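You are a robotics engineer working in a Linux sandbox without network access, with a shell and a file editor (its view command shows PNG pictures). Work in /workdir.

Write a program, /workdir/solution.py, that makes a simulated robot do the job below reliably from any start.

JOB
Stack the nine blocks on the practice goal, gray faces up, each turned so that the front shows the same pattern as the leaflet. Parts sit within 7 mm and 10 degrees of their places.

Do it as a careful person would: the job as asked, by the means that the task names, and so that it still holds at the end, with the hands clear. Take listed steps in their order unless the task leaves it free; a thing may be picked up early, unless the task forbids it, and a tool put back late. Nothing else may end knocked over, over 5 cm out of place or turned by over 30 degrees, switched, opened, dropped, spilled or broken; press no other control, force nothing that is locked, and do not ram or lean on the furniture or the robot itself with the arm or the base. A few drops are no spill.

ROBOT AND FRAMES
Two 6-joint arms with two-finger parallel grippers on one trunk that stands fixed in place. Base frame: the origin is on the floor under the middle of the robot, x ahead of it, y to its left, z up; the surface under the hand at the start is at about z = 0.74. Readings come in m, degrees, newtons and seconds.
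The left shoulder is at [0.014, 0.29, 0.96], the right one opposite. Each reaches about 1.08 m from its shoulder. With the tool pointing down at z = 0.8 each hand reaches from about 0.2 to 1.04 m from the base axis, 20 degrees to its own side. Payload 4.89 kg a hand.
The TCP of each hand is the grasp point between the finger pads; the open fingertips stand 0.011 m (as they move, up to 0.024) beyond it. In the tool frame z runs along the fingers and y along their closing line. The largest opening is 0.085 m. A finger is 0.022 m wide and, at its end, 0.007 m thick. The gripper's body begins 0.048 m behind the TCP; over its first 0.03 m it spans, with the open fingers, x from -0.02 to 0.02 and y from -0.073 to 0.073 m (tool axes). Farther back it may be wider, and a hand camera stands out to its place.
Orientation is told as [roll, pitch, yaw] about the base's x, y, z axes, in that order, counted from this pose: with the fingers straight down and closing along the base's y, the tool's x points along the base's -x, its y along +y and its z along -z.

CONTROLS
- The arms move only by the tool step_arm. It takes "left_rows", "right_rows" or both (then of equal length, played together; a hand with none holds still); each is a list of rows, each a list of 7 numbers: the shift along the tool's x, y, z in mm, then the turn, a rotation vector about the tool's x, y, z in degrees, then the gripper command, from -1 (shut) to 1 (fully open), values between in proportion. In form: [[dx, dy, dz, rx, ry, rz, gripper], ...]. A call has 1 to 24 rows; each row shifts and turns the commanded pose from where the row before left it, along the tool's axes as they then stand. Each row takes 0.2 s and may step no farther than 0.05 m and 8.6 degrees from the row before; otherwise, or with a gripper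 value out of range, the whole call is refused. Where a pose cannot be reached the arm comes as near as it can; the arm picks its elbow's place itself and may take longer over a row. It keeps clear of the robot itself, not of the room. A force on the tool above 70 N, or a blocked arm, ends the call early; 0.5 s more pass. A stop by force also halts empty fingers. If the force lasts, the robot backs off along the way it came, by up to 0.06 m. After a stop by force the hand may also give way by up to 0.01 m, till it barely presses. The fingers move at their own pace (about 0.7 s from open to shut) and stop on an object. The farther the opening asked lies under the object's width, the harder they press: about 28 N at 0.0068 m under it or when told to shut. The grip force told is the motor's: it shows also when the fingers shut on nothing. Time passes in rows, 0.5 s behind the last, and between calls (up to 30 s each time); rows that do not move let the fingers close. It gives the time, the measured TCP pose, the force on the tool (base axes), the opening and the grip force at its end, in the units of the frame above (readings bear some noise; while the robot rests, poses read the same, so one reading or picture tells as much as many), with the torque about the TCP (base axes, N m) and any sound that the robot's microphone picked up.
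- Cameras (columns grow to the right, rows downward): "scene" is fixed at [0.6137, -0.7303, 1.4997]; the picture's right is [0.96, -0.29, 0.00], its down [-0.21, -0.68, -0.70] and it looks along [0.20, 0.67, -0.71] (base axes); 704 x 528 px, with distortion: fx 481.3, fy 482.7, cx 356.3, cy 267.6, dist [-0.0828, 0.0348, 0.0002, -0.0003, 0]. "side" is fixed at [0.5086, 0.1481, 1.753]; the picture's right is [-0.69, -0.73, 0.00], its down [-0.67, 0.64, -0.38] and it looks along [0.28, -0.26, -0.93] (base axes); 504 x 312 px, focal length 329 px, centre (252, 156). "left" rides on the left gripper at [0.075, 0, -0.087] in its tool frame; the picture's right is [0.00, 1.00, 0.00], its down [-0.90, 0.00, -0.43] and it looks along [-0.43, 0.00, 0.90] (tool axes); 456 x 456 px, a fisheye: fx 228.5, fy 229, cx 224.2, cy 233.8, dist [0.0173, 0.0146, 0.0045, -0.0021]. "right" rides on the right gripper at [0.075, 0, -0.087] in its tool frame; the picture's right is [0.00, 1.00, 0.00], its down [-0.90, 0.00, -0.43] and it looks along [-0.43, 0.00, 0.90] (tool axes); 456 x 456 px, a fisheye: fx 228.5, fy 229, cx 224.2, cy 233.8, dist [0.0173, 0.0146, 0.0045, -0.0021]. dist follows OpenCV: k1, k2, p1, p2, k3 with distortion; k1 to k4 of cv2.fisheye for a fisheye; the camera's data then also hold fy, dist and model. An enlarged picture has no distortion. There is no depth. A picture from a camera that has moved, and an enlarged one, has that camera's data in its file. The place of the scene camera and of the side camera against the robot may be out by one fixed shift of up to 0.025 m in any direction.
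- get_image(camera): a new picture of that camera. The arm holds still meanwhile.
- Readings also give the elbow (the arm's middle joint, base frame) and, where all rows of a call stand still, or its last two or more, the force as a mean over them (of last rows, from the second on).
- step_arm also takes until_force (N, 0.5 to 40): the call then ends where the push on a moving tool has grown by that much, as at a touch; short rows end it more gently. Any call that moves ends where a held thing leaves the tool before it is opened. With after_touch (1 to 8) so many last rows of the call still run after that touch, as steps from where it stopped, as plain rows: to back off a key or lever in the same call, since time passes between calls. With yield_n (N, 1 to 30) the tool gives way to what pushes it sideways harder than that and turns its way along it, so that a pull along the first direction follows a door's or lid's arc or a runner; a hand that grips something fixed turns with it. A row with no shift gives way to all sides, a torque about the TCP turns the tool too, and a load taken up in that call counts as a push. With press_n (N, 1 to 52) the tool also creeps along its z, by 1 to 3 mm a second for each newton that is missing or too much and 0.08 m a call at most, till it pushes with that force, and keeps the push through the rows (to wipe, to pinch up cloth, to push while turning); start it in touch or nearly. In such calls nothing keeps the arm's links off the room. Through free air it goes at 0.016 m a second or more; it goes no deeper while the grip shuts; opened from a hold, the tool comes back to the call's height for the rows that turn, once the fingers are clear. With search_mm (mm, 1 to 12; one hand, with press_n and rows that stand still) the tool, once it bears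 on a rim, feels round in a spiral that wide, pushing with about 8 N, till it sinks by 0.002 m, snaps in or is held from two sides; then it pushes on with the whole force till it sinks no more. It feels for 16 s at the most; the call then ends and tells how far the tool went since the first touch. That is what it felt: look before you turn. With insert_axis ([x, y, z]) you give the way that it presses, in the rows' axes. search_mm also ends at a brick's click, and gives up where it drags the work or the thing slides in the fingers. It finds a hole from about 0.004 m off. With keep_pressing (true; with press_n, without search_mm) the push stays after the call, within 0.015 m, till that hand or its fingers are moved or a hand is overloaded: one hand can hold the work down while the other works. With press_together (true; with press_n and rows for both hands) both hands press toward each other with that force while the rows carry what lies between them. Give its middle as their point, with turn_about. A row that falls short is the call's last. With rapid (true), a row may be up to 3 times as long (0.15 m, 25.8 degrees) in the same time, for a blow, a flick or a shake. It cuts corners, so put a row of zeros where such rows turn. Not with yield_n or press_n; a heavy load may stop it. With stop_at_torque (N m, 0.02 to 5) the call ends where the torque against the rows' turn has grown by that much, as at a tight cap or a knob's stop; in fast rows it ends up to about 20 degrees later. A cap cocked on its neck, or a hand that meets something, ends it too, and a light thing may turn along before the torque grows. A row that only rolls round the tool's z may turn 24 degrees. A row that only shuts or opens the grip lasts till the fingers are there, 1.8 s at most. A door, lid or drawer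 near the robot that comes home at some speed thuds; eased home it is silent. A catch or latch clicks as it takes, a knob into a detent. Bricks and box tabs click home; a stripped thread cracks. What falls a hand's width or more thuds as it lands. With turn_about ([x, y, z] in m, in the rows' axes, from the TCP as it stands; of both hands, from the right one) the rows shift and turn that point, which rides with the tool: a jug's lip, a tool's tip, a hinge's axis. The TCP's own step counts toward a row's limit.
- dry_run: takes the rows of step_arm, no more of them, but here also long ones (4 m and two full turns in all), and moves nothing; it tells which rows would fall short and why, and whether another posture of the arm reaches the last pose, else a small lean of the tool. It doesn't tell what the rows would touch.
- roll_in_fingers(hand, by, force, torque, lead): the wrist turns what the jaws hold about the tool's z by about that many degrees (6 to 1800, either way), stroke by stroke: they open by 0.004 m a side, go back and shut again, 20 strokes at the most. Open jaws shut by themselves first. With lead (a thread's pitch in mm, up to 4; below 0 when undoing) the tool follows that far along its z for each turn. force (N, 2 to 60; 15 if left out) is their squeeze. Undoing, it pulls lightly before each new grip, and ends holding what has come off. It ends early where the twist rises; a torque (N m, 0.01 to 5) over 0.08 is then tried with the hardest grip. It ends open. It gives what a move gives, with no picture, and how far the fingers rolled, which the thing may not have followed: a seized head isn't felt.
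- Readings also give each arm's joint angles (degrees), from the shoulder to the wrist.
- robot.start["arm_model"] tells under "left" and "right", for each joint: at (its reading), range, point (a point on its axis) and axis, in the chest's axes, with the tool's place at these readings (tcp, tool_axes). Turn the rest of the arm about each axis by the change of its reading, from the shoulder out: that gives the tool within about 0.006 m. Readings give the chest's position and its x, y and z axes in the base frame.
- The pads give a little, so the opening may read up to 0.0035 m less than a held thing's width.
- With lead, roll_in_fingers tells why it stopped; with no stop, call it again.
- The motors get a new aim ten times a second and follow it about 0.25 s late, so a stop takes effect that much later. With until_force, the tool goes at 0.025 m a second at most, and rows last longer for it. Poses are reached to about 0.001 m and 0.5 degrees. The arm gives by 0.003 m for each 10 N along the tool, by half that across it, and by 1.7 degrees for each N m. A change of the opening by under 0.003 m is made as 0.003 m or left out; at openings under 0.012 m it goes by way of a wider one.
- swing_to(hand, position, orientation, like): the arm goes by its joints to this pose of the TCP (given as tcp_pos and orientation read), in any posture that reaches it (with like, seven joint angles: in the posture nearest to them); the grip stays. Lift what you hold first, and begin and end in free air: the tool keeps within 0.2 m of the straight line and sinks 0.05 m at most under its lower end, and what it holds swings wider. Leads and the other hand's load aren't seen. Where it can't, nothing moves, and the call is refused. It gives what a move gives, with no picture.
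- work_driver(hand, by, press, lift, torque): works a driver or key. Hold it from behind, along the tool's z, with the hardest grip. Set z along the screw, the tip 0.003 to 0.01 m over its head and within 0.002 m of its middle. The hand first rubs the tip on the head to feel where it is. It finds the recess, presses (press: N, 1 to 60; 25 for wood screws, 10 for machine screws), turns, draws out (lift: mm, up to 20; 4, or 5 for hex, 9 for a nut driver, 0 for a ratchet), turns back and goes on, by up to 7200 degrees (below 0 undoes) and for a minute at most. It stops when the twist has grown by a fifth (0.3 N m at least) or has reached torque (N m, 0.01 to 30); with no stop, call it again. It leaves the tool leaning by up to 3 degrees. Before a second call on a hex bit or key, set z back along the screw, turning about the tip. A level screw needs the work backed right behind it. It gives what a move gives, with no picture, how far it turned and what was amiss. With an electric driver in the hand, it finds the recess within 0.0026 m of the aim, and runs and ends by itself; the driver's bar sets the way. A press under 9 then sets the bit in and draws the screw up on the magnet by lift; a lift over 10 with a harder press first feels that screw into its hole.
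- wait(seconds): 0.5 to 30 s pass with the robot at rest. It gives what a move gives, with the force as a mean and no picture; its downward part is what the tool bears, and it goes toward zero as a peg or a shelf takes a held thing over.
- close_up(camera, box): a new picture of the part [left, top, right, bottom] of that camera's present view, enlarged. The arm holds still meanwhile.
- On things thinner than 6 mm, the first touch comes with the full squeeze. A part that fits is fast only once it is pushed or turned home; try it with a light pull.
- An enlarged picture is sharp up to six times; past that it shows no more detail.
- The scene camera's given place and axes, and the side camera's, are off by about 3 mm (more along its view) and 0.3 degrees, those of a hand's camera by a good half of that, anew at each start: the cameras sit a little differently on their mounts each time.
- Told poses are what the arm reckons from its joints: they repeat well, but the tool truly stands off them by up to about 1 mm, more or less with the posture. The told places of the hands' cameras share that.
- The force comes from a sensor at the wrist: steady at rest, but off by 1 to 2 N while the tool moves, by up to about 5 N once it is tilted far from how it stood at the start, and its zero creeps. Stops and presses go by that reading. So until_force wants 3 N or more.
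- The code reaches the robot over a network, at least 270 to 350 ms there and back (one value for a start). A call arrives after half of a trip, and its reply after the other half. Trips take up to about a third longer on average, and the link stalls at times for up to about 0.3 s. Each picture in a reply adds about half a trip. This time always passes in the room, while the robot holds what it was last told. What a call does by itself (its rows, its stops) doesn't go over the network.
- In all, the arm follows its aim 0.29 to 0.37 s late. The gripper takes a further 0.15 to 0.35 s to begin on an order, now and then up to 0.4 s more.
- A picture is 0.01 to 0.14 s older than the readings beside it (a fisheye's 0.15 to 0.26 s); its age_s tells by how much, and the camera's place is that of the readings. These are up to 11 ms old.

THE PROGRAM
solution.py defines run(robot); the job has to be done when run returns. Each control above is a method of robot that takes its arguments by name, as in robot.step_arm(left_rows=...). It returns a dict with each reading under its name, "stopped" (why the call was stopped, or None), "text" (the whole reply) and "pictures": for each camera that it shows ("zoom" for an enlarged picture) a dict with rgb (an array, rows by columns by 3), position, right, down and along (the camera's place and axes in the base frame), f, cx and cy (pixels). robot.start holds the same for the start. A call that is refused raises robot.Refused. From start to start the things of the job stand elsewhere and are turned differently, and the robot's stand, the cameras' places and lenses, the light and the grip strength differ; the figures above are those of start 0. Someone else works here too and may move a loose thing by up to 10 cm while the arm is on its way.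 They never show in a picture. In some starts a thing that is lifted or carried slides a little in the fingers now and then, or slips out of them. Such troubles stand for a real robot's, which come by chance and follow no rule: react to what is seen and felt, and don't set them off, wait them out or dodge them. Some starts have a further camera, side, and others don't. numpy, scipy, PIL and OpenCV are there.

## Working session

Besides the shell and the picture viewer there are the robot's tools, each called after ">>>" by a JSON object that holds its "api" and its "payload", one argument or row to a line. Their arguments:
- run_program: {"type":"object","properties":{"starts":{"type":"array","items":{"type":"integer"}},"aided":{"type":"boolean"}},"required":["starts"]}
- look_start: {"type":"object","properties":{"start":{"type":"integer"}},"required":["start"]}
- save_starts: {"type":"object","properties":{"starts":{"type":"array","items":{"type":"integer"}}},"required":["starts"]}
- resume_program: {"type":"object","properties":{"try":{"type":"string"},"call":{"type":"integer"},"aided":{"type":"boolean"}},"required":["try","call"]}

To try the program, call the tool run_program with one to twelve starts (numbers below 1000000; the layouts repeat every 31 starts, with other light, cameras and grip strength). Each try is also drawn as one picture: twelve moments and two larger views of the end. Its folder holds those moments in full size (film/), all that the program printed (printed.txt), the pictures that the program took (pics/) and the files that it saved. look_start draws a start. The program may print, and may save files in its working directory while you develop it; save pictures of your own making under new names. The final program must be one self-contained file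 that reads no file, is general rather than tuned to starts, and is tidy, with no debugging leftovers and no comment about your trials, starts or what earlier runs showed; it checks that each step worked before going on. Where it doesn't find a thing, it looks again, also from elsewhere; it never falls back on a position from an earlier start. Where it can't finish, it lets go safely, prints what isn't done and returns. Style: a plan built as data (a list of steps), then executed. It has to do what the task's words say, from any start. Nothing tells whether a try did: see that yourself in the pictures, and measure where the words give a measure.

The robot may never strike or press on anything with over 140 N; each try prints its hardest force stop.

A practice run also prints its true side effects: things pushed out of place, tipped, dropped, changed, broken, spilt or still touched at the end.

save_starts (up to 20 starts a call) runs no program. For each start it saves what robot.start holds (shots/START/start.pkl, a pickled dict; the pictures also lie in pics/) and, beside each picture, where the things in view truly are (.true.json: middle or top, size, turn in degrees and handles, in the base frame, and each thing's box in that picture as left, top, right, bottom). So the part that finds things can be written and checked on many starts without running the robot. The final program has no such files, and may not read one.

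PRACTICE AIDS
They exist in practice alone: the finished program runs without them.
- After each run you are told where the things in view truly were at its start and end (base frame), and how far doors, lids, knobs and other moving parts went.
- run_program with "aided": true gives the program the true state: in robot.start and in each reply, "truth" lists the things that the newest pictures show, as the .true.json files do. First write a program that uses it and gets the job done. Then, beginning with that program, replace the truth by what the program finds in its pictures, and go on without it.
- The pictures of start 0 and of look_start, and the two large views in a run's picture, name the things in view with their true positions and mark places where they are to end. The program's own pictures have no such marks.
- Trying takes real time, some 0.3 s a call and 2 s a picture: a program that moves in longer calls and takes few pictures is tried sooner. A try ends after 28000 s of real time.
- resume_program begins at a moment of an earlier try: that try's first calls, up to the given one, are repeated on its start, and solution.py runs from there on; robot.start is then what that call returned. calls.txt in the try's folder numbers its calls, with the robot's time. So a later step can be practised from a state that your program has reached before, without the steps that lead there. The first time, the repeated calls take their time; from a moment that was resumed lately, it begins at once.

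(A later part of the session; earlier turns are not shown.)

```bash
cd /workdir && cat build.sh && sh build.sh final && wc solution.py && awk 'length>120' solution.py && cat src/a_head.py src/e_job.py
```

```text
cd /workdir; cat src/[a-e]_*.py > sol.py
if [ "$1" = final ]; then cp sol.py solution.py; else cat sol.py src/z_debug.py $1 > solution.py; fi
python3 -c "import solution"
 1378  8204 67833 solution.py
"""Stack the nine practice blocks on the goal so that their fronts show the leaflet's pattern.

The hand cameras find the goal, the leaflet and the blocks, and every picture updates a model of
the table. PLAN lists the steps of the job; each step acts on that model and checks its result.
Poses are 4 x 4 matrices in the base frame; lengths are in metres and angles in degrees.
"""
import functools
import itertools
from collections import namedtuple

import cv2
import numpy as np
from scipy.optimize import least_squares
from scipy.spatial.transform import Rotation

# ------------------------------------------------------------------ the things of the job

TABLE_Z = 0.74
WORK_AREA = (0.45, 1.25, -0.80, 0.80)           # x from, x to, y from, y to
EDGE = 0.0508
HALF = EDGE / 2
GOAL_SIZE = np.array([0.109, 0.248, 0.030])     # front to back, along the row, height
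GOAL_Z = TABLE_Z + GOAL_SIZE[2]
GOAL_PITCH = 0.0528                             # of the squares drawn on the goal
RESTING_HEIGHTS = np.r_[TABLE_Z + EDGE * np.arange(2), GOAL_Z + EDGE * np.arange(4)] + HALF
LEAFLET_SIZE = (0.42, 0.297)
LEAFLET_LEAN = 27.0

# A block's sides, counter-clockwise from its x axis, named by the corner that the triangle fills.
SIDES = ("lower left", "upper left", "lower right", "upper right")
COLOURS = ("black", "pink")
PAINT_INSET = {"gray": 0.0006, "black": 0.0034, "pink": 0.0016}
GRAY_OVERLAP = 0.001                            # the gray paint runs this far down the rounded edges

# The leaflet's stack. `across` counts block widths from the middle to the viewer's right.
Slot = namedtuple("Slot", "level across colour front")
STACK = [
    Slot(0, -0.5, "black", "lower left"),
    Slot(0, 0.5, "black", "lower right"),
    Slot(0, -1.5, "black", "lower right"),
    Slot(0, 1.5, "black", "lower left"),
    Slot(1, -0.5, "pink", "upper right"),
    Slot(1, 0.5, "pink", "upper left"),
    Slot(2, -0.5, "pink", "lower right"),
    Slot(2, 0.5, "pink", "lower left"),
    Slot(3, 0.0, "black", "upper left"),
]

HANDS = {"left": 1, "right": -1}                # the sign of y on each hand's own side
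FULL_OPENING, PICK_OPENING, SHUT = 0.085, 0.070, 0.0


class CannotFinish(Exception):
    """The job cannot be taken any further."""


# ------------------------------------------------------------------ geometry

def shift(x=0.0, y=0.0, z=0.0):
    pose = np.eye(4)
    pose[:3, 3] = x, y, z
    return pose


def turn(x=0.0, y=0.0, z=0.0):
    """The turn with this rotation vector."""
    pose = np.eye(4)
    pose[:3, :3] = cv2.Rodrigues(np.radians([x, y, z]))[0]
    return pose


def placed(rotation, position):
    pose = rotation.copy()
    pose[:3, 3] = position
    return pose


def at_height(pose, z):
    return placed(pose, (*pose[:2, 3], z))


def apply(pose, points):
    return points @ pose[:3, :3].T + pose[:3, 3]


def local(pose, points):
    return (points - pose[:3, 3]) @ pose[:3, :3]


def unit(vectors):
    return vectors / (np.linalg.norm(vectors, axis=-1, keepdims=True) + 1e-12)


def distance(a, b):
    return np.linalg.norm(a[:3, 3] - b[:3, 3])


def turn_between(a, b):
    """The rotation vector, in a's axes, that turns a into b."""
    return Rotation.from_matrix(a[:3, :3].T @ b[:3, :3]).as_rotvec(degrees=True)


def angle_between(a, b):
    return np.degrees(np.arccos(np.clip((np.sum(a[:3, :3] * b[:3, :3]) - 1) / 2, -1, 1)))


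def near(a, b, most_shift, most_turn):
    return distance(a, b) < most_shift and angle_between(a, b) < most_turn


def swing(source, target):
    """The shortest turn that takes one direction into another."""
    axis = np.cross(source, target)
    return turn(*unit(axis) * np.degrees(np.arctan2(np.linalg.norm(axis), np.dot(source, target))))


def levelled(pose):
    """The cube's pose with its most upward face made level."""
    column = np.argmax(np.abs(pose[2, :3]))
    upward = pose[:3, column] * np.sign(pose[2, column])
    return placed(swing(upward, UP) @ pose, pose[:3, 3])


def block_box(pose, margin=0.0):
    return Box(pose, np.full(3, HALF + margin))


def box_distance(box, points):
    beyond = np.abs(local(box.pose, points)) - box.half
    return np.linalg.norm(np.maximum(beyond, 0), axis=-1) + np.minimum(beyond.max(axis=-1), 0)


def box_hides(box, eye, points):
    """Which of the points lie behind the box as seen from the eye."""
    origin = local(box.pose, eye)
    ray = local(box.pose, points) - origin + 1e-12
    low, high = (-box.half - origin) / ray, (box.half - origin) / ray
    enters, leaves = np.minimum(low, high).max(axis=-1), np.maximum(low, high).min(axis=-1)
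    return (enters < leaves) & (enters < 1) & (leaves > 0)


Box = namedtuple("Box", "pose half")
UP = np.array([0.0, 0.0, 1.0])
TOOL_DOWN = turn(y=180)
CUBE_POINTS = HALF * np.array(list(itertools.product((-1, -1 / 3, 1 / 3, 1), repeat=3)))
inverse = np.linalg.inv


def leaning_tool(lean, yaw):
    """The tool pointing down and, by this lean, forward; then turned about the vertical."""
    return turn(z=yaw) @ turn(y=-lean) @ TOOL_DOWN


@functools.cache
def gripper_spheres(opening):
    """The gripper with its camera, as rows of (x, y, z, radius) in the tool frame."""
    pad = 500 * opening
    tip = np.interp(opening, [0, 0.03, 0.051, 0.068, 0.085], [24, 24, 22, 18, 11])
    spheres = [(0, 0, -68, 20), (-42, 0, -100, 24), (82, 0, -100, 22), (55, 0, -113, 10)]
    spheres += [(0, 0, z, 42) for z in (-128, -160, -195)]
    for side in (-1, 1):
        spheres += [(0, side * 20, -72, 20), (0, side * 35, -88, 14)]
        for x in (-1, 1):
            spheres += [(11 * x, side * y, -55, 8) for y in (5, 15)]
            spheres += [(5 * x, side * (pad + 6.5), z, 6.5) for z in np.linspace(tip - 5, tip - 34, 5)]
            spheres += list(np.linspace((11 * x, side * (pad + 9), tip - 45, 9), (11 * x, side * 13, -77, 9), 7))
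            spheres += list(np.linspace((6 * x, side * (pad + 25), tip - 51, 9), (6 * x, side * 64, -84, 9), 6))
    return np.array(spheres) / 1000


# ------------------------------------------------------------------ the job

TOUCH_FORCE = 5.0
MOVES_PER_STEP = 24

# Where a hand looks over its side of the table: x, y outward, height, forward lean, turn outward.
LOOKOUTS = [(0.74, 0.28, 0.24, 15, 0), (0.70, 0.08, 0.24, 15, 0), (0.88, 0.22, 0.24, 10, -60),
            (0.80, 0.42, 0.24, 15, 40), (0.62, 0.25, 0.18, 30, -20)]


class Job:
    def __init__(self, robot):
        self.robot = robot
        self.arms = [Arm(robot, hand) for hand in HANDS]
        self.world = World()
        self.first_views = []
        self.carried = None             # the Move under way, while its block is in the hand

    # ---- looking and travelling

    def picture(self, arm):
        picture = self.robot.get_image(camera=arm.hand)["pictures"][arm.hand]
        view = View(picture, arm.hand, arm.tool, arm.opening)
        view.pose = view.told_pose @ arm.mount
        return view

    def look(self, arm):
        view = self.picture(arm)
        self.world.update(view)
        return view

    def travel(self, arm, end, opening):
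        """Go to a pose by a way that is clear. Tells whether the tool got there."""
        other = next(other for other in self.arms if other is not arm)
        if min(end[1, 3] * arm.side, other.aim[1, 3] * other.side) < 0.25 and not self.park(other):
            return False
        grasp = self.carried.grasp if self.carried else None
        return arm.follow(arm.path(arm.route(end, max(opening, arm.opening), self.world.boxes(), grasp)), opening)

    def park(self, arm):
        if distance(arm.aim, arm.rest) > 0.01:
            arm.follow(arm.path(arm.route(arm.rest, FULL_OPENING, self.world.boxes())), PICK_OPENING)
        return distance(arm.aim, arm.rest) < 0.05

    def take_viewpoint(self, arm, pose):
        """Go to the pose, or as near above it as there is room."""
        return self.travel(arm, arm.clear_pose(pose, FULL_OPENING, self.world.boxes()), FULL_OPENING)

    def nearer_arm(self, point):
        return max(self.arms, key=lambda arm: arm.side * point[1])

    def lookouts(self):
        for (x, y, height, lean, outward), arm in itertools.product(LOOKOUTS, self.arms):
            yield arm, shift(x, y * arm.side, TABLE_Z + height) @ leaning_tool(lean, outward * arm.side)

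    def viewpoints(self):
        """The lookouts, and before each of them two views of the latest lead, if there is one."""
        world = self.world
        for lookout, middle_yaw in zip(self.lookouts(), itertools.cycle((0, 60, -60, 30, -30))):
            if world.leads:
                point = world.leads[-1]
                world.leads = [lead for lead in world.leads if np.linalg.norm(lead - point) > 0.06]
                for yaw in (middle_yaw - 45, middle_yaw + 45):
                    yield self.nearer_arm(point), shift(*point) @ leaning_tool(10, yaw) @ shift(z=-0.16)
            yield lookout

    def search(self):
        """Look from place after place until all the blocks and their patterns are known."""
        for arm, pose in self.viewpoints():
            if sum(block.certain for block in self.world.blocks) >= len(STACK):
                break
            if self.take_viewpoint(arm, pose):
                self.look(arm)
        self.world.leads = []

    # ---- moving one block

    def pick(self, move):
        """Take the block up. Gives up, leaving it where it is, unless it lies as the move expects."""
        block, arm, grasp, _ = move
        if not self.travel(arm, shift(z=HOVER) @ block.pose @ grasp, PICK_OPENING):
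            self.look(arm)
            return False
        if not self.still_there(arm, block, 0.012, 12):
            return False
        tool = block.pose @ grasp
        above = shift(z=HOVER) @ tool
        if not np.isfinite(access_cost(arm, tool, self.world.boxes(block), spare=0)):
            return False
        descent = arm.path([shift(z=0.048) @ tool]) + arm.line(shift(z=0.048) @ tool, tool, 0.005)
        lowered = arm.follow(descent, PICK_OPENING, until_force=TOUCH_FORCE)
        retry = any(distance(tool, failed) < 0.015 for failed in self.world.failed_picks)
        if lowered and (retry or self.still_there(arm, block, 0.005, 8)):     # the hand's shade can hide a block
            arm.grip(SHUT)
            if arm.holds:
                self.world.blocks.remove(block)
                self.carried = move._replace(grasp=inverse(block.pose) @ arm.tool)
                arm.follow(arm.line(arm.aim, above, 0.02), SHUT)
                return True
            arm.grip(PICK_OPENING)
        arm.follow(arm.path([above]), PICK_OPENING)
        self.look(arm)
        return False

    def still_there(self, arm, block, most_shift, most_turn):
        pose, colour = block.pose, block.colour
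        if self.look(arm) is not block.last_view and block in self.world.blocks:
            self.world.lose(block)
        return block in self.world.blocks and block.colour == colour and near(pose, block.pose, most_shift, most_turn)

    def measure_grasp(self):
        """See how the block now sits between the fingers, and check the things round it."""
        block, arm, grasp, _ = self.carried
        view = self.picture(arm)
        in_tool = inverse(grasp)
        column = np.argmax(np.abs(in_tool[1, :3]))
        squared = swing(in_tool[:3, column] * np.sign(in_tool[1, column]), (0, 1, 0)) @ in_tool
        in_tool = placed(squared, in_tool[:3, 3] * (1, 0, 1))
        pose = fit_held_block(view, view.tool @ in_tool, block.colour, self.world.boxes())
        self.carried = self.carried._replace(grasp=inverse(pose) @ view.tool)
        self.world.update(view, [block_box(pose, margin=0.002)])

    def set_down(self, target):
        """Carry the block to the target, lower it until it touches, and let go."""
        block, arm, grasp, _ = self.carried
        above = shift(z=HOVER) @ self.world.kept_apart(target, TRAVEL_GAP + 0.003) @ grasp
        for pose in detour(self.world, arm, above, grasp) + [above]:
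            if not arm.holds or not self.travel(arm, pose, SHUT):
                return False
        for gap in (0.006, 0.001):
            if not arm.holds:
                return False
            self.measure_grasp()
            tool = self.world.kept_apart(target, gap) @ self.carried.grasp
            if not self.world.takes(target) or np.isinf(access_cost(arm, tool, self.world.boxes(), spare=-0.004)):
                return False
            corners = [at_height(tool, arm.aim[2, 3]), shift(z=0.012) @ tool]
            if not arm.follow(arm.path(corners), SHUT, until_force=TOUCH_FORCE):
                return False
        lowering = arm.line(arm.aim, shift(z=-0.012) @ tool, 0.002)
        if arm.follow(lowering, SHUT, until_force=TOUCH_FORCE - 1) or not arm.holds:
            return False
        block.put(placed(target, (*(arm.tool @ inverse(self.carried.grasp))[:2, 3], target[2, 3])))
        self.world.blocks.append(block)
        self.let_go(arm)
        return True

    def let_go(self, arm):
        self.carried = None
        for _ in range(3):
            arm.grip(PICK_OPENING)
            if arm.opening > PICK_OPENING - 0.005:
                break
        arm.follow(arm.line(arm.aim, shift(z=HOVER) @ arm.aim, 0.02), PICK_OPENING)

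    def set_aside(self):
        """Put the carried block on the nearest spot of the table that suits the way it is held."""
        _, arm, grasp, _ = self.carried
        boxes = self.world.boxes()
        costs = [(access_cost(arm, pose @ grasp, boxes) + distance(pose, arm.aim), pose)
                 for pose in table_poses(self.world) if (pose @ grasp)[2, 2] < -0.7]
        cost, pose = min(costs, key=lambda entry: entry[0], default=(np.inf, None))
        return np.isfinite(cost) and self.set_down(pose)

    def find_slipped(self):
        """Let the block that has left the fingers come to rest, and look for it."""
        arm, known = self.carried.arm, list(self.world.blocks)
        print(f"A {self.carried.block.colour} block slipped out of the {arm.hand} hand.")
        self.carried = None
        self.world.leads.append(np.r_[arm.aim[:2, 3], TABLE_Z + EDGE])
        self.robot.wait(seconds=1.0)
        arm.follow(arm.path([arm.within_reach(shift(z=HOVER) @ arm.aim)]), PICK_OPENING)
        self.look(arm)
        self.search()
        for block in self.world.blocks:
            block.dropped |= block not in known

    def transfer(self, move):
        """Make the move, and bring the model in line with whatever came of it."""
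        planned = move.block.pose @ move.grasp
        if not self.pick(move):
            self.world.failed_picks.append(planned)
            return
        arm = move.arm
        for attempt in range(5):
            if self.set_down(move.target) if attempt < 2 else self.set_aside():
                self.still_there(arm, move.block, 0.01, 10)
                return
            if not arm.holds:
                self.find_slipped()
                return
            rise = np.clip((move.target @ move.grasp)[2, 3] + HOVER - arm.aim[2, 3], 0, HOVER)
            arm.follow(arm.path([shift(z=rise) @ arm.aim]), SHUT)
        raise CannotFinish("a block could not be set down")

    def next_move(self, slots):
        """The move that brings these slots nearer to being filled, or None once they are."""
        world = self.world
        settled = [block for block in map(world.block_in, STACK) if block]
        loose = [block for block in world.blocks if block not in settled]
        strays = [block for block in loose if world.in_the_way(block) or hemmed_in(world, self.arms, block)]
        for block in strays:
            strays += [upper for upper in world.load_on(block) if upper not in strays]
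        wanted = next((slot for slot in slots if not world.block_in(slot)), None)
        if not wanted and not strays:
            return None
        fitting = [block for block in strays or loose if wanted and block.certain and block.colour == wanted.colour]
        crowding = [block for block in loose if any(0 < distance(block.pose, b.pose) < 0.1 for b in strays or fitting)]
        options = [(fitting, world.slot_pose(wanted))] if fitting and len(strays) < 2 else []
        options += [(strays, None), (crowding, None)]
        if strays or (fitting and len(settled) > STACK.index(wanted)):
            options.append((settled[-1:], None))
        for blocks, target in options:
            if move := choose_move(world, self.arms, [block for block in blocks if not world.load_on(block)], target):
                return move
        raise CannotFinish("the block that has to be moved next can't be found or reached")

    # ---- the steps of the plan

    def survey(self):
        """Find the goal and the leaflet."""
        for arm, pose in self.lookouts():
            if self.take_viewpoint(arm, pose):
                self.first_views.append(self.picture(arm))
            if len(self.first_views) >= len(self.arms):
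                self.world.goal, self.world.leaflet = find_goal(self.first_views), find_leaflet(self.first_views)
                if self.world.goal is not None and self.world.leaflet:
                    return
        if self.world.goal is None:
            raise CannotFinish("the practice goal was not found")

    def calibrate(self):
        """Look at the goal with each hand turned both ways, to fix its place and the cameras' mounts."""
        world, views = self.world, self.first_views
        for arm, (outward, yaw) in itertools.product(self.arms, ((0.05, -90), (0.10, 90))):
            pose = world.goal @ shift(-0.02, outward * arm.side, 0.12) @ leaning_tool(0, yaw * arm.side)
            if self.take_viewpoint(arm, pose):
                views.append(self.picture(arm))
        world.goal, mounts, met = fit_goal(views, world.goal, [])
        for arm in self.arms:
            if sum(count > 40 for count, view in zip(met, views) if view.hand == arm.hand) < 2:
                raise CannotFinish(f"the {arm.hand} camera does not show the goal's squares")
            arm.mount = mounts[arm.hand]
        for view in views:
            view.pose = view.told_pose @ mounts[view.hand]
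        world.leaflet = find_leaflet(views) or world.leaflet
        for view in views:
            world.update(view)

    def fill(self, slot):
        """Move blocks until this slot, and every one before it, is seen to be filled rightly."""
        for _ in range(MOVES_PER_STEP):
            self.search()
            move = self.next_move(STACK[:STACK.index(slot) + 1])
            if move is None:
                return
            self.transfer(move)
        raise CannotFinish("a block would not come to rest in its place")

    def inspect(self):
        """Compare the stack's front with the leaflet's pattern, and mend what differs."""
        world = self.world
        arm = self.nearer_arm(world.goal[:3, 3])
        views = []
        for outward in (0.0, 0.03, -0.03, 0.015, -0.015):
            pose = world.goal @ shift(-0.14, outward * arm.side, 0.16) @ leaning_tool(42, 0)
            if self.take_viewpoint(arm, pose):
                views.append(self.look(arm))
            self.fill(STACK[-1])
            if all(world.block_in(slot).last_view in views for slot in STACK):
                return
        raise CannotFinish("the stack's front could not be confirmed")

    def withdraw(self):
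        """Put down whatever is held, and take both hands clear."""
        if self.carried and not self.set_aside():
            arm = self.carried.arm
            lowest = placed(arm.aim, np.r_[arm.aim[:2, 3], TABLE_Z + HALF])
            arm.follow(arm.line(arm.aim, lowest), SHUT, until_force=TOUCH_FORCE)
            self.let_go(arm)
        if not all([self.park(arm) for arm in self.arms]):
            raise CannotFinish("a hand did not get back to its resting place")


Step = namedtuple("Step", "title action arguments")
PLAN = [
    Step("find the goal and the leaflet", Job.survey, ()),
    Step("measure the goal and find the blocks", Job.calibrate, ()),
    *(Step(f"row {slot.level + 1}, place {slot.across:+.1f}: {slot.colour} triangle {slot.front}", Job.fill, (slot,))
      for slot in STACK),
    Step("check the front against the leaflet's pattern", Job.inspect, ()),
    Step("take the hands clear", Job.withdraw, ()),
]


def run(robot):
    job = Job(robot)
    for index, step in enumerate(PLAN):
        try:
            step.action(job, *step.arguments)
        except (CannotFinish, robot.Refused) as reason:
            print(f"Stopped: {reason}.")
            for left_over in PLAN[index:-1]:
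                print(f"Not done: {left_over.title}")
            try:
                job.withdraw()
            except (CannotFinish, robot.Refused) as reason:
                print(f"Not done: {PLAN[-1].title} ({reason})")
            return
        print(f"Done: {step.title}")
```

```bash
cd /workdir && cat src/d_arm.py
```

```text
# ------------------------------------------------------------------ the arms

ROW_SHIFT, ROW_TURN, ROWS_PER_CALL = 0.04, 8.0, 24
TRAVEL_GAP, TRAVEL_CEILING = 0.012, TABLE_Z + 0.37
SAG = 0.04                              # a block may slide this far down in the fingers


class Arm:
    """One arm: where it reaches, what it would touch, and its moves."""

    def __init__(self, robot, hand):
        self.robot, self.hand, self.side = robot, hand, HANDS[hand]
        model = robot.start["arm_model"][hand]
        joints, axes = np.array(model["point"]), np.array(model["axis"])
        self.shoulder = joints[0] + robot.start["chest position"]
        upper, fore = (np.linalg.norm(np.cross(joints[b] - joints[a], axes[1])) for a, b in ((1, 3), (3, 4)))
        self.span = upper + fore - 0.008                # short of a straight elbow
        self.offset = (joints[6] - joints[0]) @ axes[1]
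        self.wrist_length = abs((joints[6] - joints[5]) @ axes[5])
        self.tool_length = abs((np.array(model["tcp"]) - joints[5]) @ axes[6])
        self.roll_limit = model["range"][6][1] - 5
        self.mount = np.eye(4)                          # the camera's true pose in its told one
        self.reading = robot.start
        self.aim = self.tool

    @property
    def tool(self):
        pose = shift(*self.reading[self.hand + "_tcp_pos"])
        pose[:3, :3] = Rotation.from_euler("xyz", self.reading[self.hand + "_orientation"], degrees=True).as_matrix()
        return pose @ TOOL_DOWN

    @property
    def opening(self):
        return self.reading[self.hand + "_width"]

    @property
    def holds(self):
        return abs(self.opening - EDGE) < 0.005 and "left the tool" not in (self.reading.get("stopped") or "")

    @property
    def rest(self):
        return shift(0.55, 0.47 * self.side, TABLE_Z + 0.26) @ TOOL_DOWN

    def _wrist(self, position, axis):
        """The outer and inner wrist joints, and the level axis about which the elbow bends."""
        outer = position - self.tool_length * axis
        x, y, _ = outer - self.shoulder
        heading = np.arctan2(y, x) - np.arcsin(np.clip(self.offset / np.hypot(x, y), -1, 1))
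        hinge = np.array([-np.sin(heading), np.cos(heading), 0])
        return outer, outer - self.wrist_length * unit(np.cross(axis, hinge)), hinge

    def roll(self, tool):
        """The angle of the last joint."""
        outer, inner, _ = self._wrist(tool[:3, 3], tool[:3, 2])
        return np.degrees(np.arctan2(tool[:3, 1] @ (inner - outer), tool[:3, 0] @ (inner - outer)))

    def _tool_with(self, position, axis, roll):
        outer, inner, _ = self._wrist(position, axis)
        x = unit(inner - outer)
        pose = np.eye(4)
        pose[:3] = np.column_stack([x, np.cross(axis, x), axis, position])
        return pose @ turn(z=-roll)

    def spare_reach(self, tool):
        _, inner, hinge = self._wrist(tool[:3, 3], tool[:3, 2])
        return self.span - np.linalg.norm(inner - self.offset * hinge - self.shoulder)

    def within_reach(self, tool):
        """The pose, drawn toward the shoulder as far as is needed to reach it."""
        inward = unit((self.shoulder - tool[:3, 3])[:2])
        poses = (shift(*way * inward) @ tool for way in np.arange(0, 0.4, 0.01))
        return next((pose for pose in poses if self.spare_reach(pose) >= 0.002), tool)

    def clearance(self, tool, opening, boxes, grasp=None):
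        """The least gap between the arm, with a block if a grasp is given, and the table or the boxes."""
        spheres = gripper_spheres(round(opening, 3))
        outer, inner, hinge = self._wrist(tool[:3, 3], tool[:3, 2])
        links = np.vstack([outer, inner, np.linspace(inner - self.offset * hinge, self.shoulder, 14)[:6]])
        points, radii = np.vstack([apply(tool, spheres[:, :3]), links]), np.r_[spheres[:, 3], [0.07] * len(links)]
        if grasp is not None:
            cube = apply(tool @ inverse(grasp), CUBE_POINTS)
            points, radii = np.vstack([points, cube, cube - SAG * UP]), np.r_[radii, np.zeros(2 * len(cube))]
        return min(np.min(gap - radii) for gap in [points[:, 2] - TABLE_Z] + [box_distance(b, points) for b in boxes])

    def line(self, start, end, step=ROW_SHIFT):
        """Poses, one for each row, along a straight line on which the last joint stays in its range."""
        a, b = (np.r_[pose[:3, 3], pose[:3, 2], self.roll(pose)] for pose in (start, end))
        fewest = int(max(distance(start, end) / step, angle_between(start, end) / ROW_TURN)) + 1
        for count in range(fewest, fewest + 80):
            poses = [self._tool_with(v[:3], unit(v[3:6]), v[6]) for v in np.linspace(a, b, count + 1)]
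            if max(map(angle_between, poses, poses[1:])) < ROW_TURN:
                break
        return poses[1:]

    def path(self, corners):
        """Straight lines through these poses, with a pause at each."""
        poses = [self.aim]
        for corner in corners:
            if not near(poses[-1], corner, 0.0002, 0.1):
                poses += self.line(poses[-1], corner) + [corner]
        return poses[1:]

    def clear_height(self, tool, opening, boxes, grasp=None):
        """The least height, from its own upward, at which the tool is well clear of everything."""
        heights = (z for z in np.arange(tool[2, 3], TRAVEL_CEILING, 0.02)
                   if self.clearance(self.within_reach(at_height(tool, z)), opening, boxes, grasp) > TRAVEL_GAP)
        return next(heights, max(tool[2, 3], TRAVEL_CEILING))

    def clear_pose(self, tool, opening, boxes, grasp=None):
        """The pose, raised until it is clear and drawn in until it is within reach."""
        return self.within_reach(at_height(tool, self.clear_height(tool, opening, boxes, grasp)))

    def route(self, end, opening, boxes, grasp=None):
        """The corners of a way that rises as far as it must, goes over to the pose and then down."""
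        height = self.aim[2, 3] if grasp is not None else max(self.aim[2, 3], end[2, 3])
        track = [self.aim] + self.line(self.aim, at_height(end, self.aim[2, 3]), 0.02)
        corners = [at_height(self.aim, height)]
        for before, pose in zip(track[:1] + track, track):
            lower, height = height, self.clear_height(at_height(pose, height), opening, boxes, grasp)
            if height > lower:
                corners += [at_height(before, lower), at_height(before, height)]
            if self.spare_reach(at_height(pose, height)) < -0.004:
                corners.append(at_height(pose, height))
        return [self.within_reach(pose) for pose in corners + [at_height(end, height)]] + [end]

    def follow(self, poses, opening, **options):
        """Move through the poses. Tells whether the tool got to the last one."""
        command = float(np.clip(2 * opening / FULL_OPENING - 1, -1, 1))
        for first in range(0, len(poses), ROWS_PER_CALL):
            part = poses[first:first + ROWS_PER_CALL]
            rows = [[*map(float, 1000 * local(a, b[:3, 3])), *map(float, turn_between(a, b)), command]
                    for a, b in zip([self.aim] + part, part)]
            self.reading = self.robot.step_arm(**{self.hand + "_rows": np.round(rows, 4).tolist()}, **options)
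            tool, aim = self.tool, part[-1]
            if self.reading["stopped"] or not near(tool, aim, 0.004, 2):
                self.aim = tool
                return False
            self.aim = aim @ shift(*0.25 * local(aim, tool[:3, 3])) @ turn(*0.25 * turn_between(aim, tool))
        return True

    def grip(self, opening):
        self.follow([self.aim], opening)


# ------------------------------------------------------------------ choosing moves

HOVER = 0.064                           # lifts a block, or the fingers, clear of its neighbours

# Tool poses in a block's frame: any two opposite faces, from any side in steps of 15 degrees,
# gripped in the middle or, where room or reach is short, with the fingertips alone.
APPROACHES = [closing @ turn(y=angle)
              for closing in (turn(), turn(z=90), turn(z=180), turn(z=-90), turn(x=90), turn(x=-90))
              for angle in range(0, 360, 15)]
GRASPS = np.array([approach @ shift(z=-back) for back in (0.005, 0.03) for approach in APPROACHES])
BY_THE_TIPS = np.arange(len(GRASPS)) >= len(APPROACHES)
CUBE_TURNS = APPROACHES[::6]

Move = namedtuple("Move", "block arm grasp target")


def access_cost(arm, tool, boxes, spare=0.004):
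    """How awkward it is to lower the hand to this pose and leave again; infinite if it can't be done."""
    reach = min(arm.spare_reach(tool), arm.spare_reach(shift(z=HOVER) @ tool))
    roll = abs(arm.roll(tool))
    if reach < spare or roll > arm.roll_limit - 1000 * spare or tool[1, 3] * arm.side < -0.22:
        return np.inf
    gap = min(arm.clearance(shift(z=rise) @ tool, PICK_OPENING, boxes) for rise in (0, HOVER / 2, HOVER))
    if gap < spare / 2:
        return np.inf
    lean = np.degrees(np.arccos(np.clip(-tool[2, 2], -1, 1)))
    return (lean / 30) ** 2 + 0.5 * (roll / 180) ** 2 + max(0, 1 - gap / 0.008) * 3 + max(0, 1 - reach / 0.015)


def grasp_costs(arms, poses, boxes, most_lean=50, tips_cost=4):
    """The cost of each arm and grasp (columns) on a block at each of the poses (rows)."""
    costs, known = np.full((len(poses), len(arms), len(GRASPS)), np.inf), {}
    for row, pose in enumerate(poses):
        tools = pose @ GRASPS
        for index in np.flatnonzero(-tools[:, 2, 2] > np.cos(np.radians(most_lean))):
            key = np.rint(tools[index] * 1000).astype(int).tobytes()
            if key not in known:
                known[key] = [access_cost(arm, tools[index], boxes) for arm in arms]
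            costs[row, :, index] = known[key]
    costs[..., BY_THE_TIPS] += tips_cost
    return costs.reshape(len(poses), len(arms) * len(GRASPS))


def pick_costs(world, arms, block):
    """The cost of each arm and grasp on a block where it lies, higher for grasps that have failed."""
    failures = [sum(near(tool, failed, 0.015, 8) for failed in world.failed_picks) for tool in block.pose @ GRASPS]
    return grasp_costs(arms, [block.pose], world.boxes(block)) + 2 * np.tile(failures, len(arms))


def hemmed_in(world, arms, block):
    """Whether the stack, as it grows, would bar every way to take the block."""
    fixed = world.boxes(*world.blocks)
    stack = [block_box(world.slot_pose(slot)) for slot in STACK[:-1]]
    return (np.isinf(grasp_costs(arms, [block.pose], fixed + stack)).all()
            and np.isfinite(grasp_costs(arms, [block.pose], fixed)).any())


def detour(world, arm, end, grasp):
    """Waypoints that keep a carried block off the goal's long edges, from which it could bounce off the table."""
    in_tool = inverse(grasp)

    def waypoint(x, y):
        offset = (world.goal @ shift(x, y) - end @ in_tool)[:2, 3]
        return arm.clear_pose(at_height(shift(*offset) @ end, arm.aim[2, 3]), arm.opening, world.boxes(), grasp)

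    def risk(waypoints):
        corners = local(world.goal, (np.array([arm.aim, *waypoints, end]) @ in_tool)[:, :3, 3])[:, :2]
        x, y = np.abs(np.linspace(corners[:-1], corners[1:], 40)).T
        over_edge = (x > 0.01) & (x < GOAL_SIZE[0] / 2 + HALF) & (y < 2 * GOAL_PITCH + HALF)
        lengths = np.linalg.norm(np.diff(corners, axis=0), axis=1)
        return np.sum(0.05 + lengths * (1 + 15 * over_edge.mean(axis=1)))

    ways = [[]]
    for side in (-1, 1):
        row_end, corner = waypoint(0, side * 0.17), waypoint(-0.11, side * 0.15)
        ways += [[row_end], [corner], [corner, row_end], [row_end, corner]]
    return min(ways, key=risk)


def table_poses(world):
    """All the ways to lay a block on the table's free spots."""
    return [shift(*spot) @ turn(z=yaw) @ way for spot in world.free_spots() for yaw in (0, 45) for way in CUBE_TURNS]


def choose_move(world, arms, blocks, target=None):
    """The first move of the easiest way to get one of the blocks to the target, or None.

    A block is set down on the table in between where it has to change hands, be gripped anew or
    be rolled gray side up. Without a target, any free spot on the table will do.
    """
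    if not blocks:
        return None
    picks = np.vstack([pick_costs(world, arms, block) for block in blocks])

    def best_move(targets, onward):
        ways = np.array([[distance(block.pose, pose) for pose in targets] for block in blocks])
        total = picks[:, None] + onward[None] + ways.reshape(len(blocks), -1, 1)
        if not np.isfinite(total).any():
            return None
        block, place, grip = np.unravel_index(np.argmin(total), total.shape)
        return Move(blocks[block], arms[grip // len(GRASPS)], GRASPS[grip % len(GRASPS)], targets[place])

    boxes = world.boxes(blocks[0] if len(blocks) == 1 else None)
    if target is not None:
        onward = grasp_costs(arms, [target, target @ FLIP], boxes, most_lean=35, tips_cost=np.inf)
        if move := best_move([target, target @ FLIP], onward):
            return move
    stops = table_poses(world)
    at_stops = grasp_costs(arms, stops, boxes)
    if target is None or not stops:
        return best_move(stops, at_stops)
    for _ in range(3):
        onward = at_stops + (at_stops + onward.min(axis=0)).min(axis=1, keepdims=True)
        if move := best_move(stops, onward):
            return move
    return None
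```

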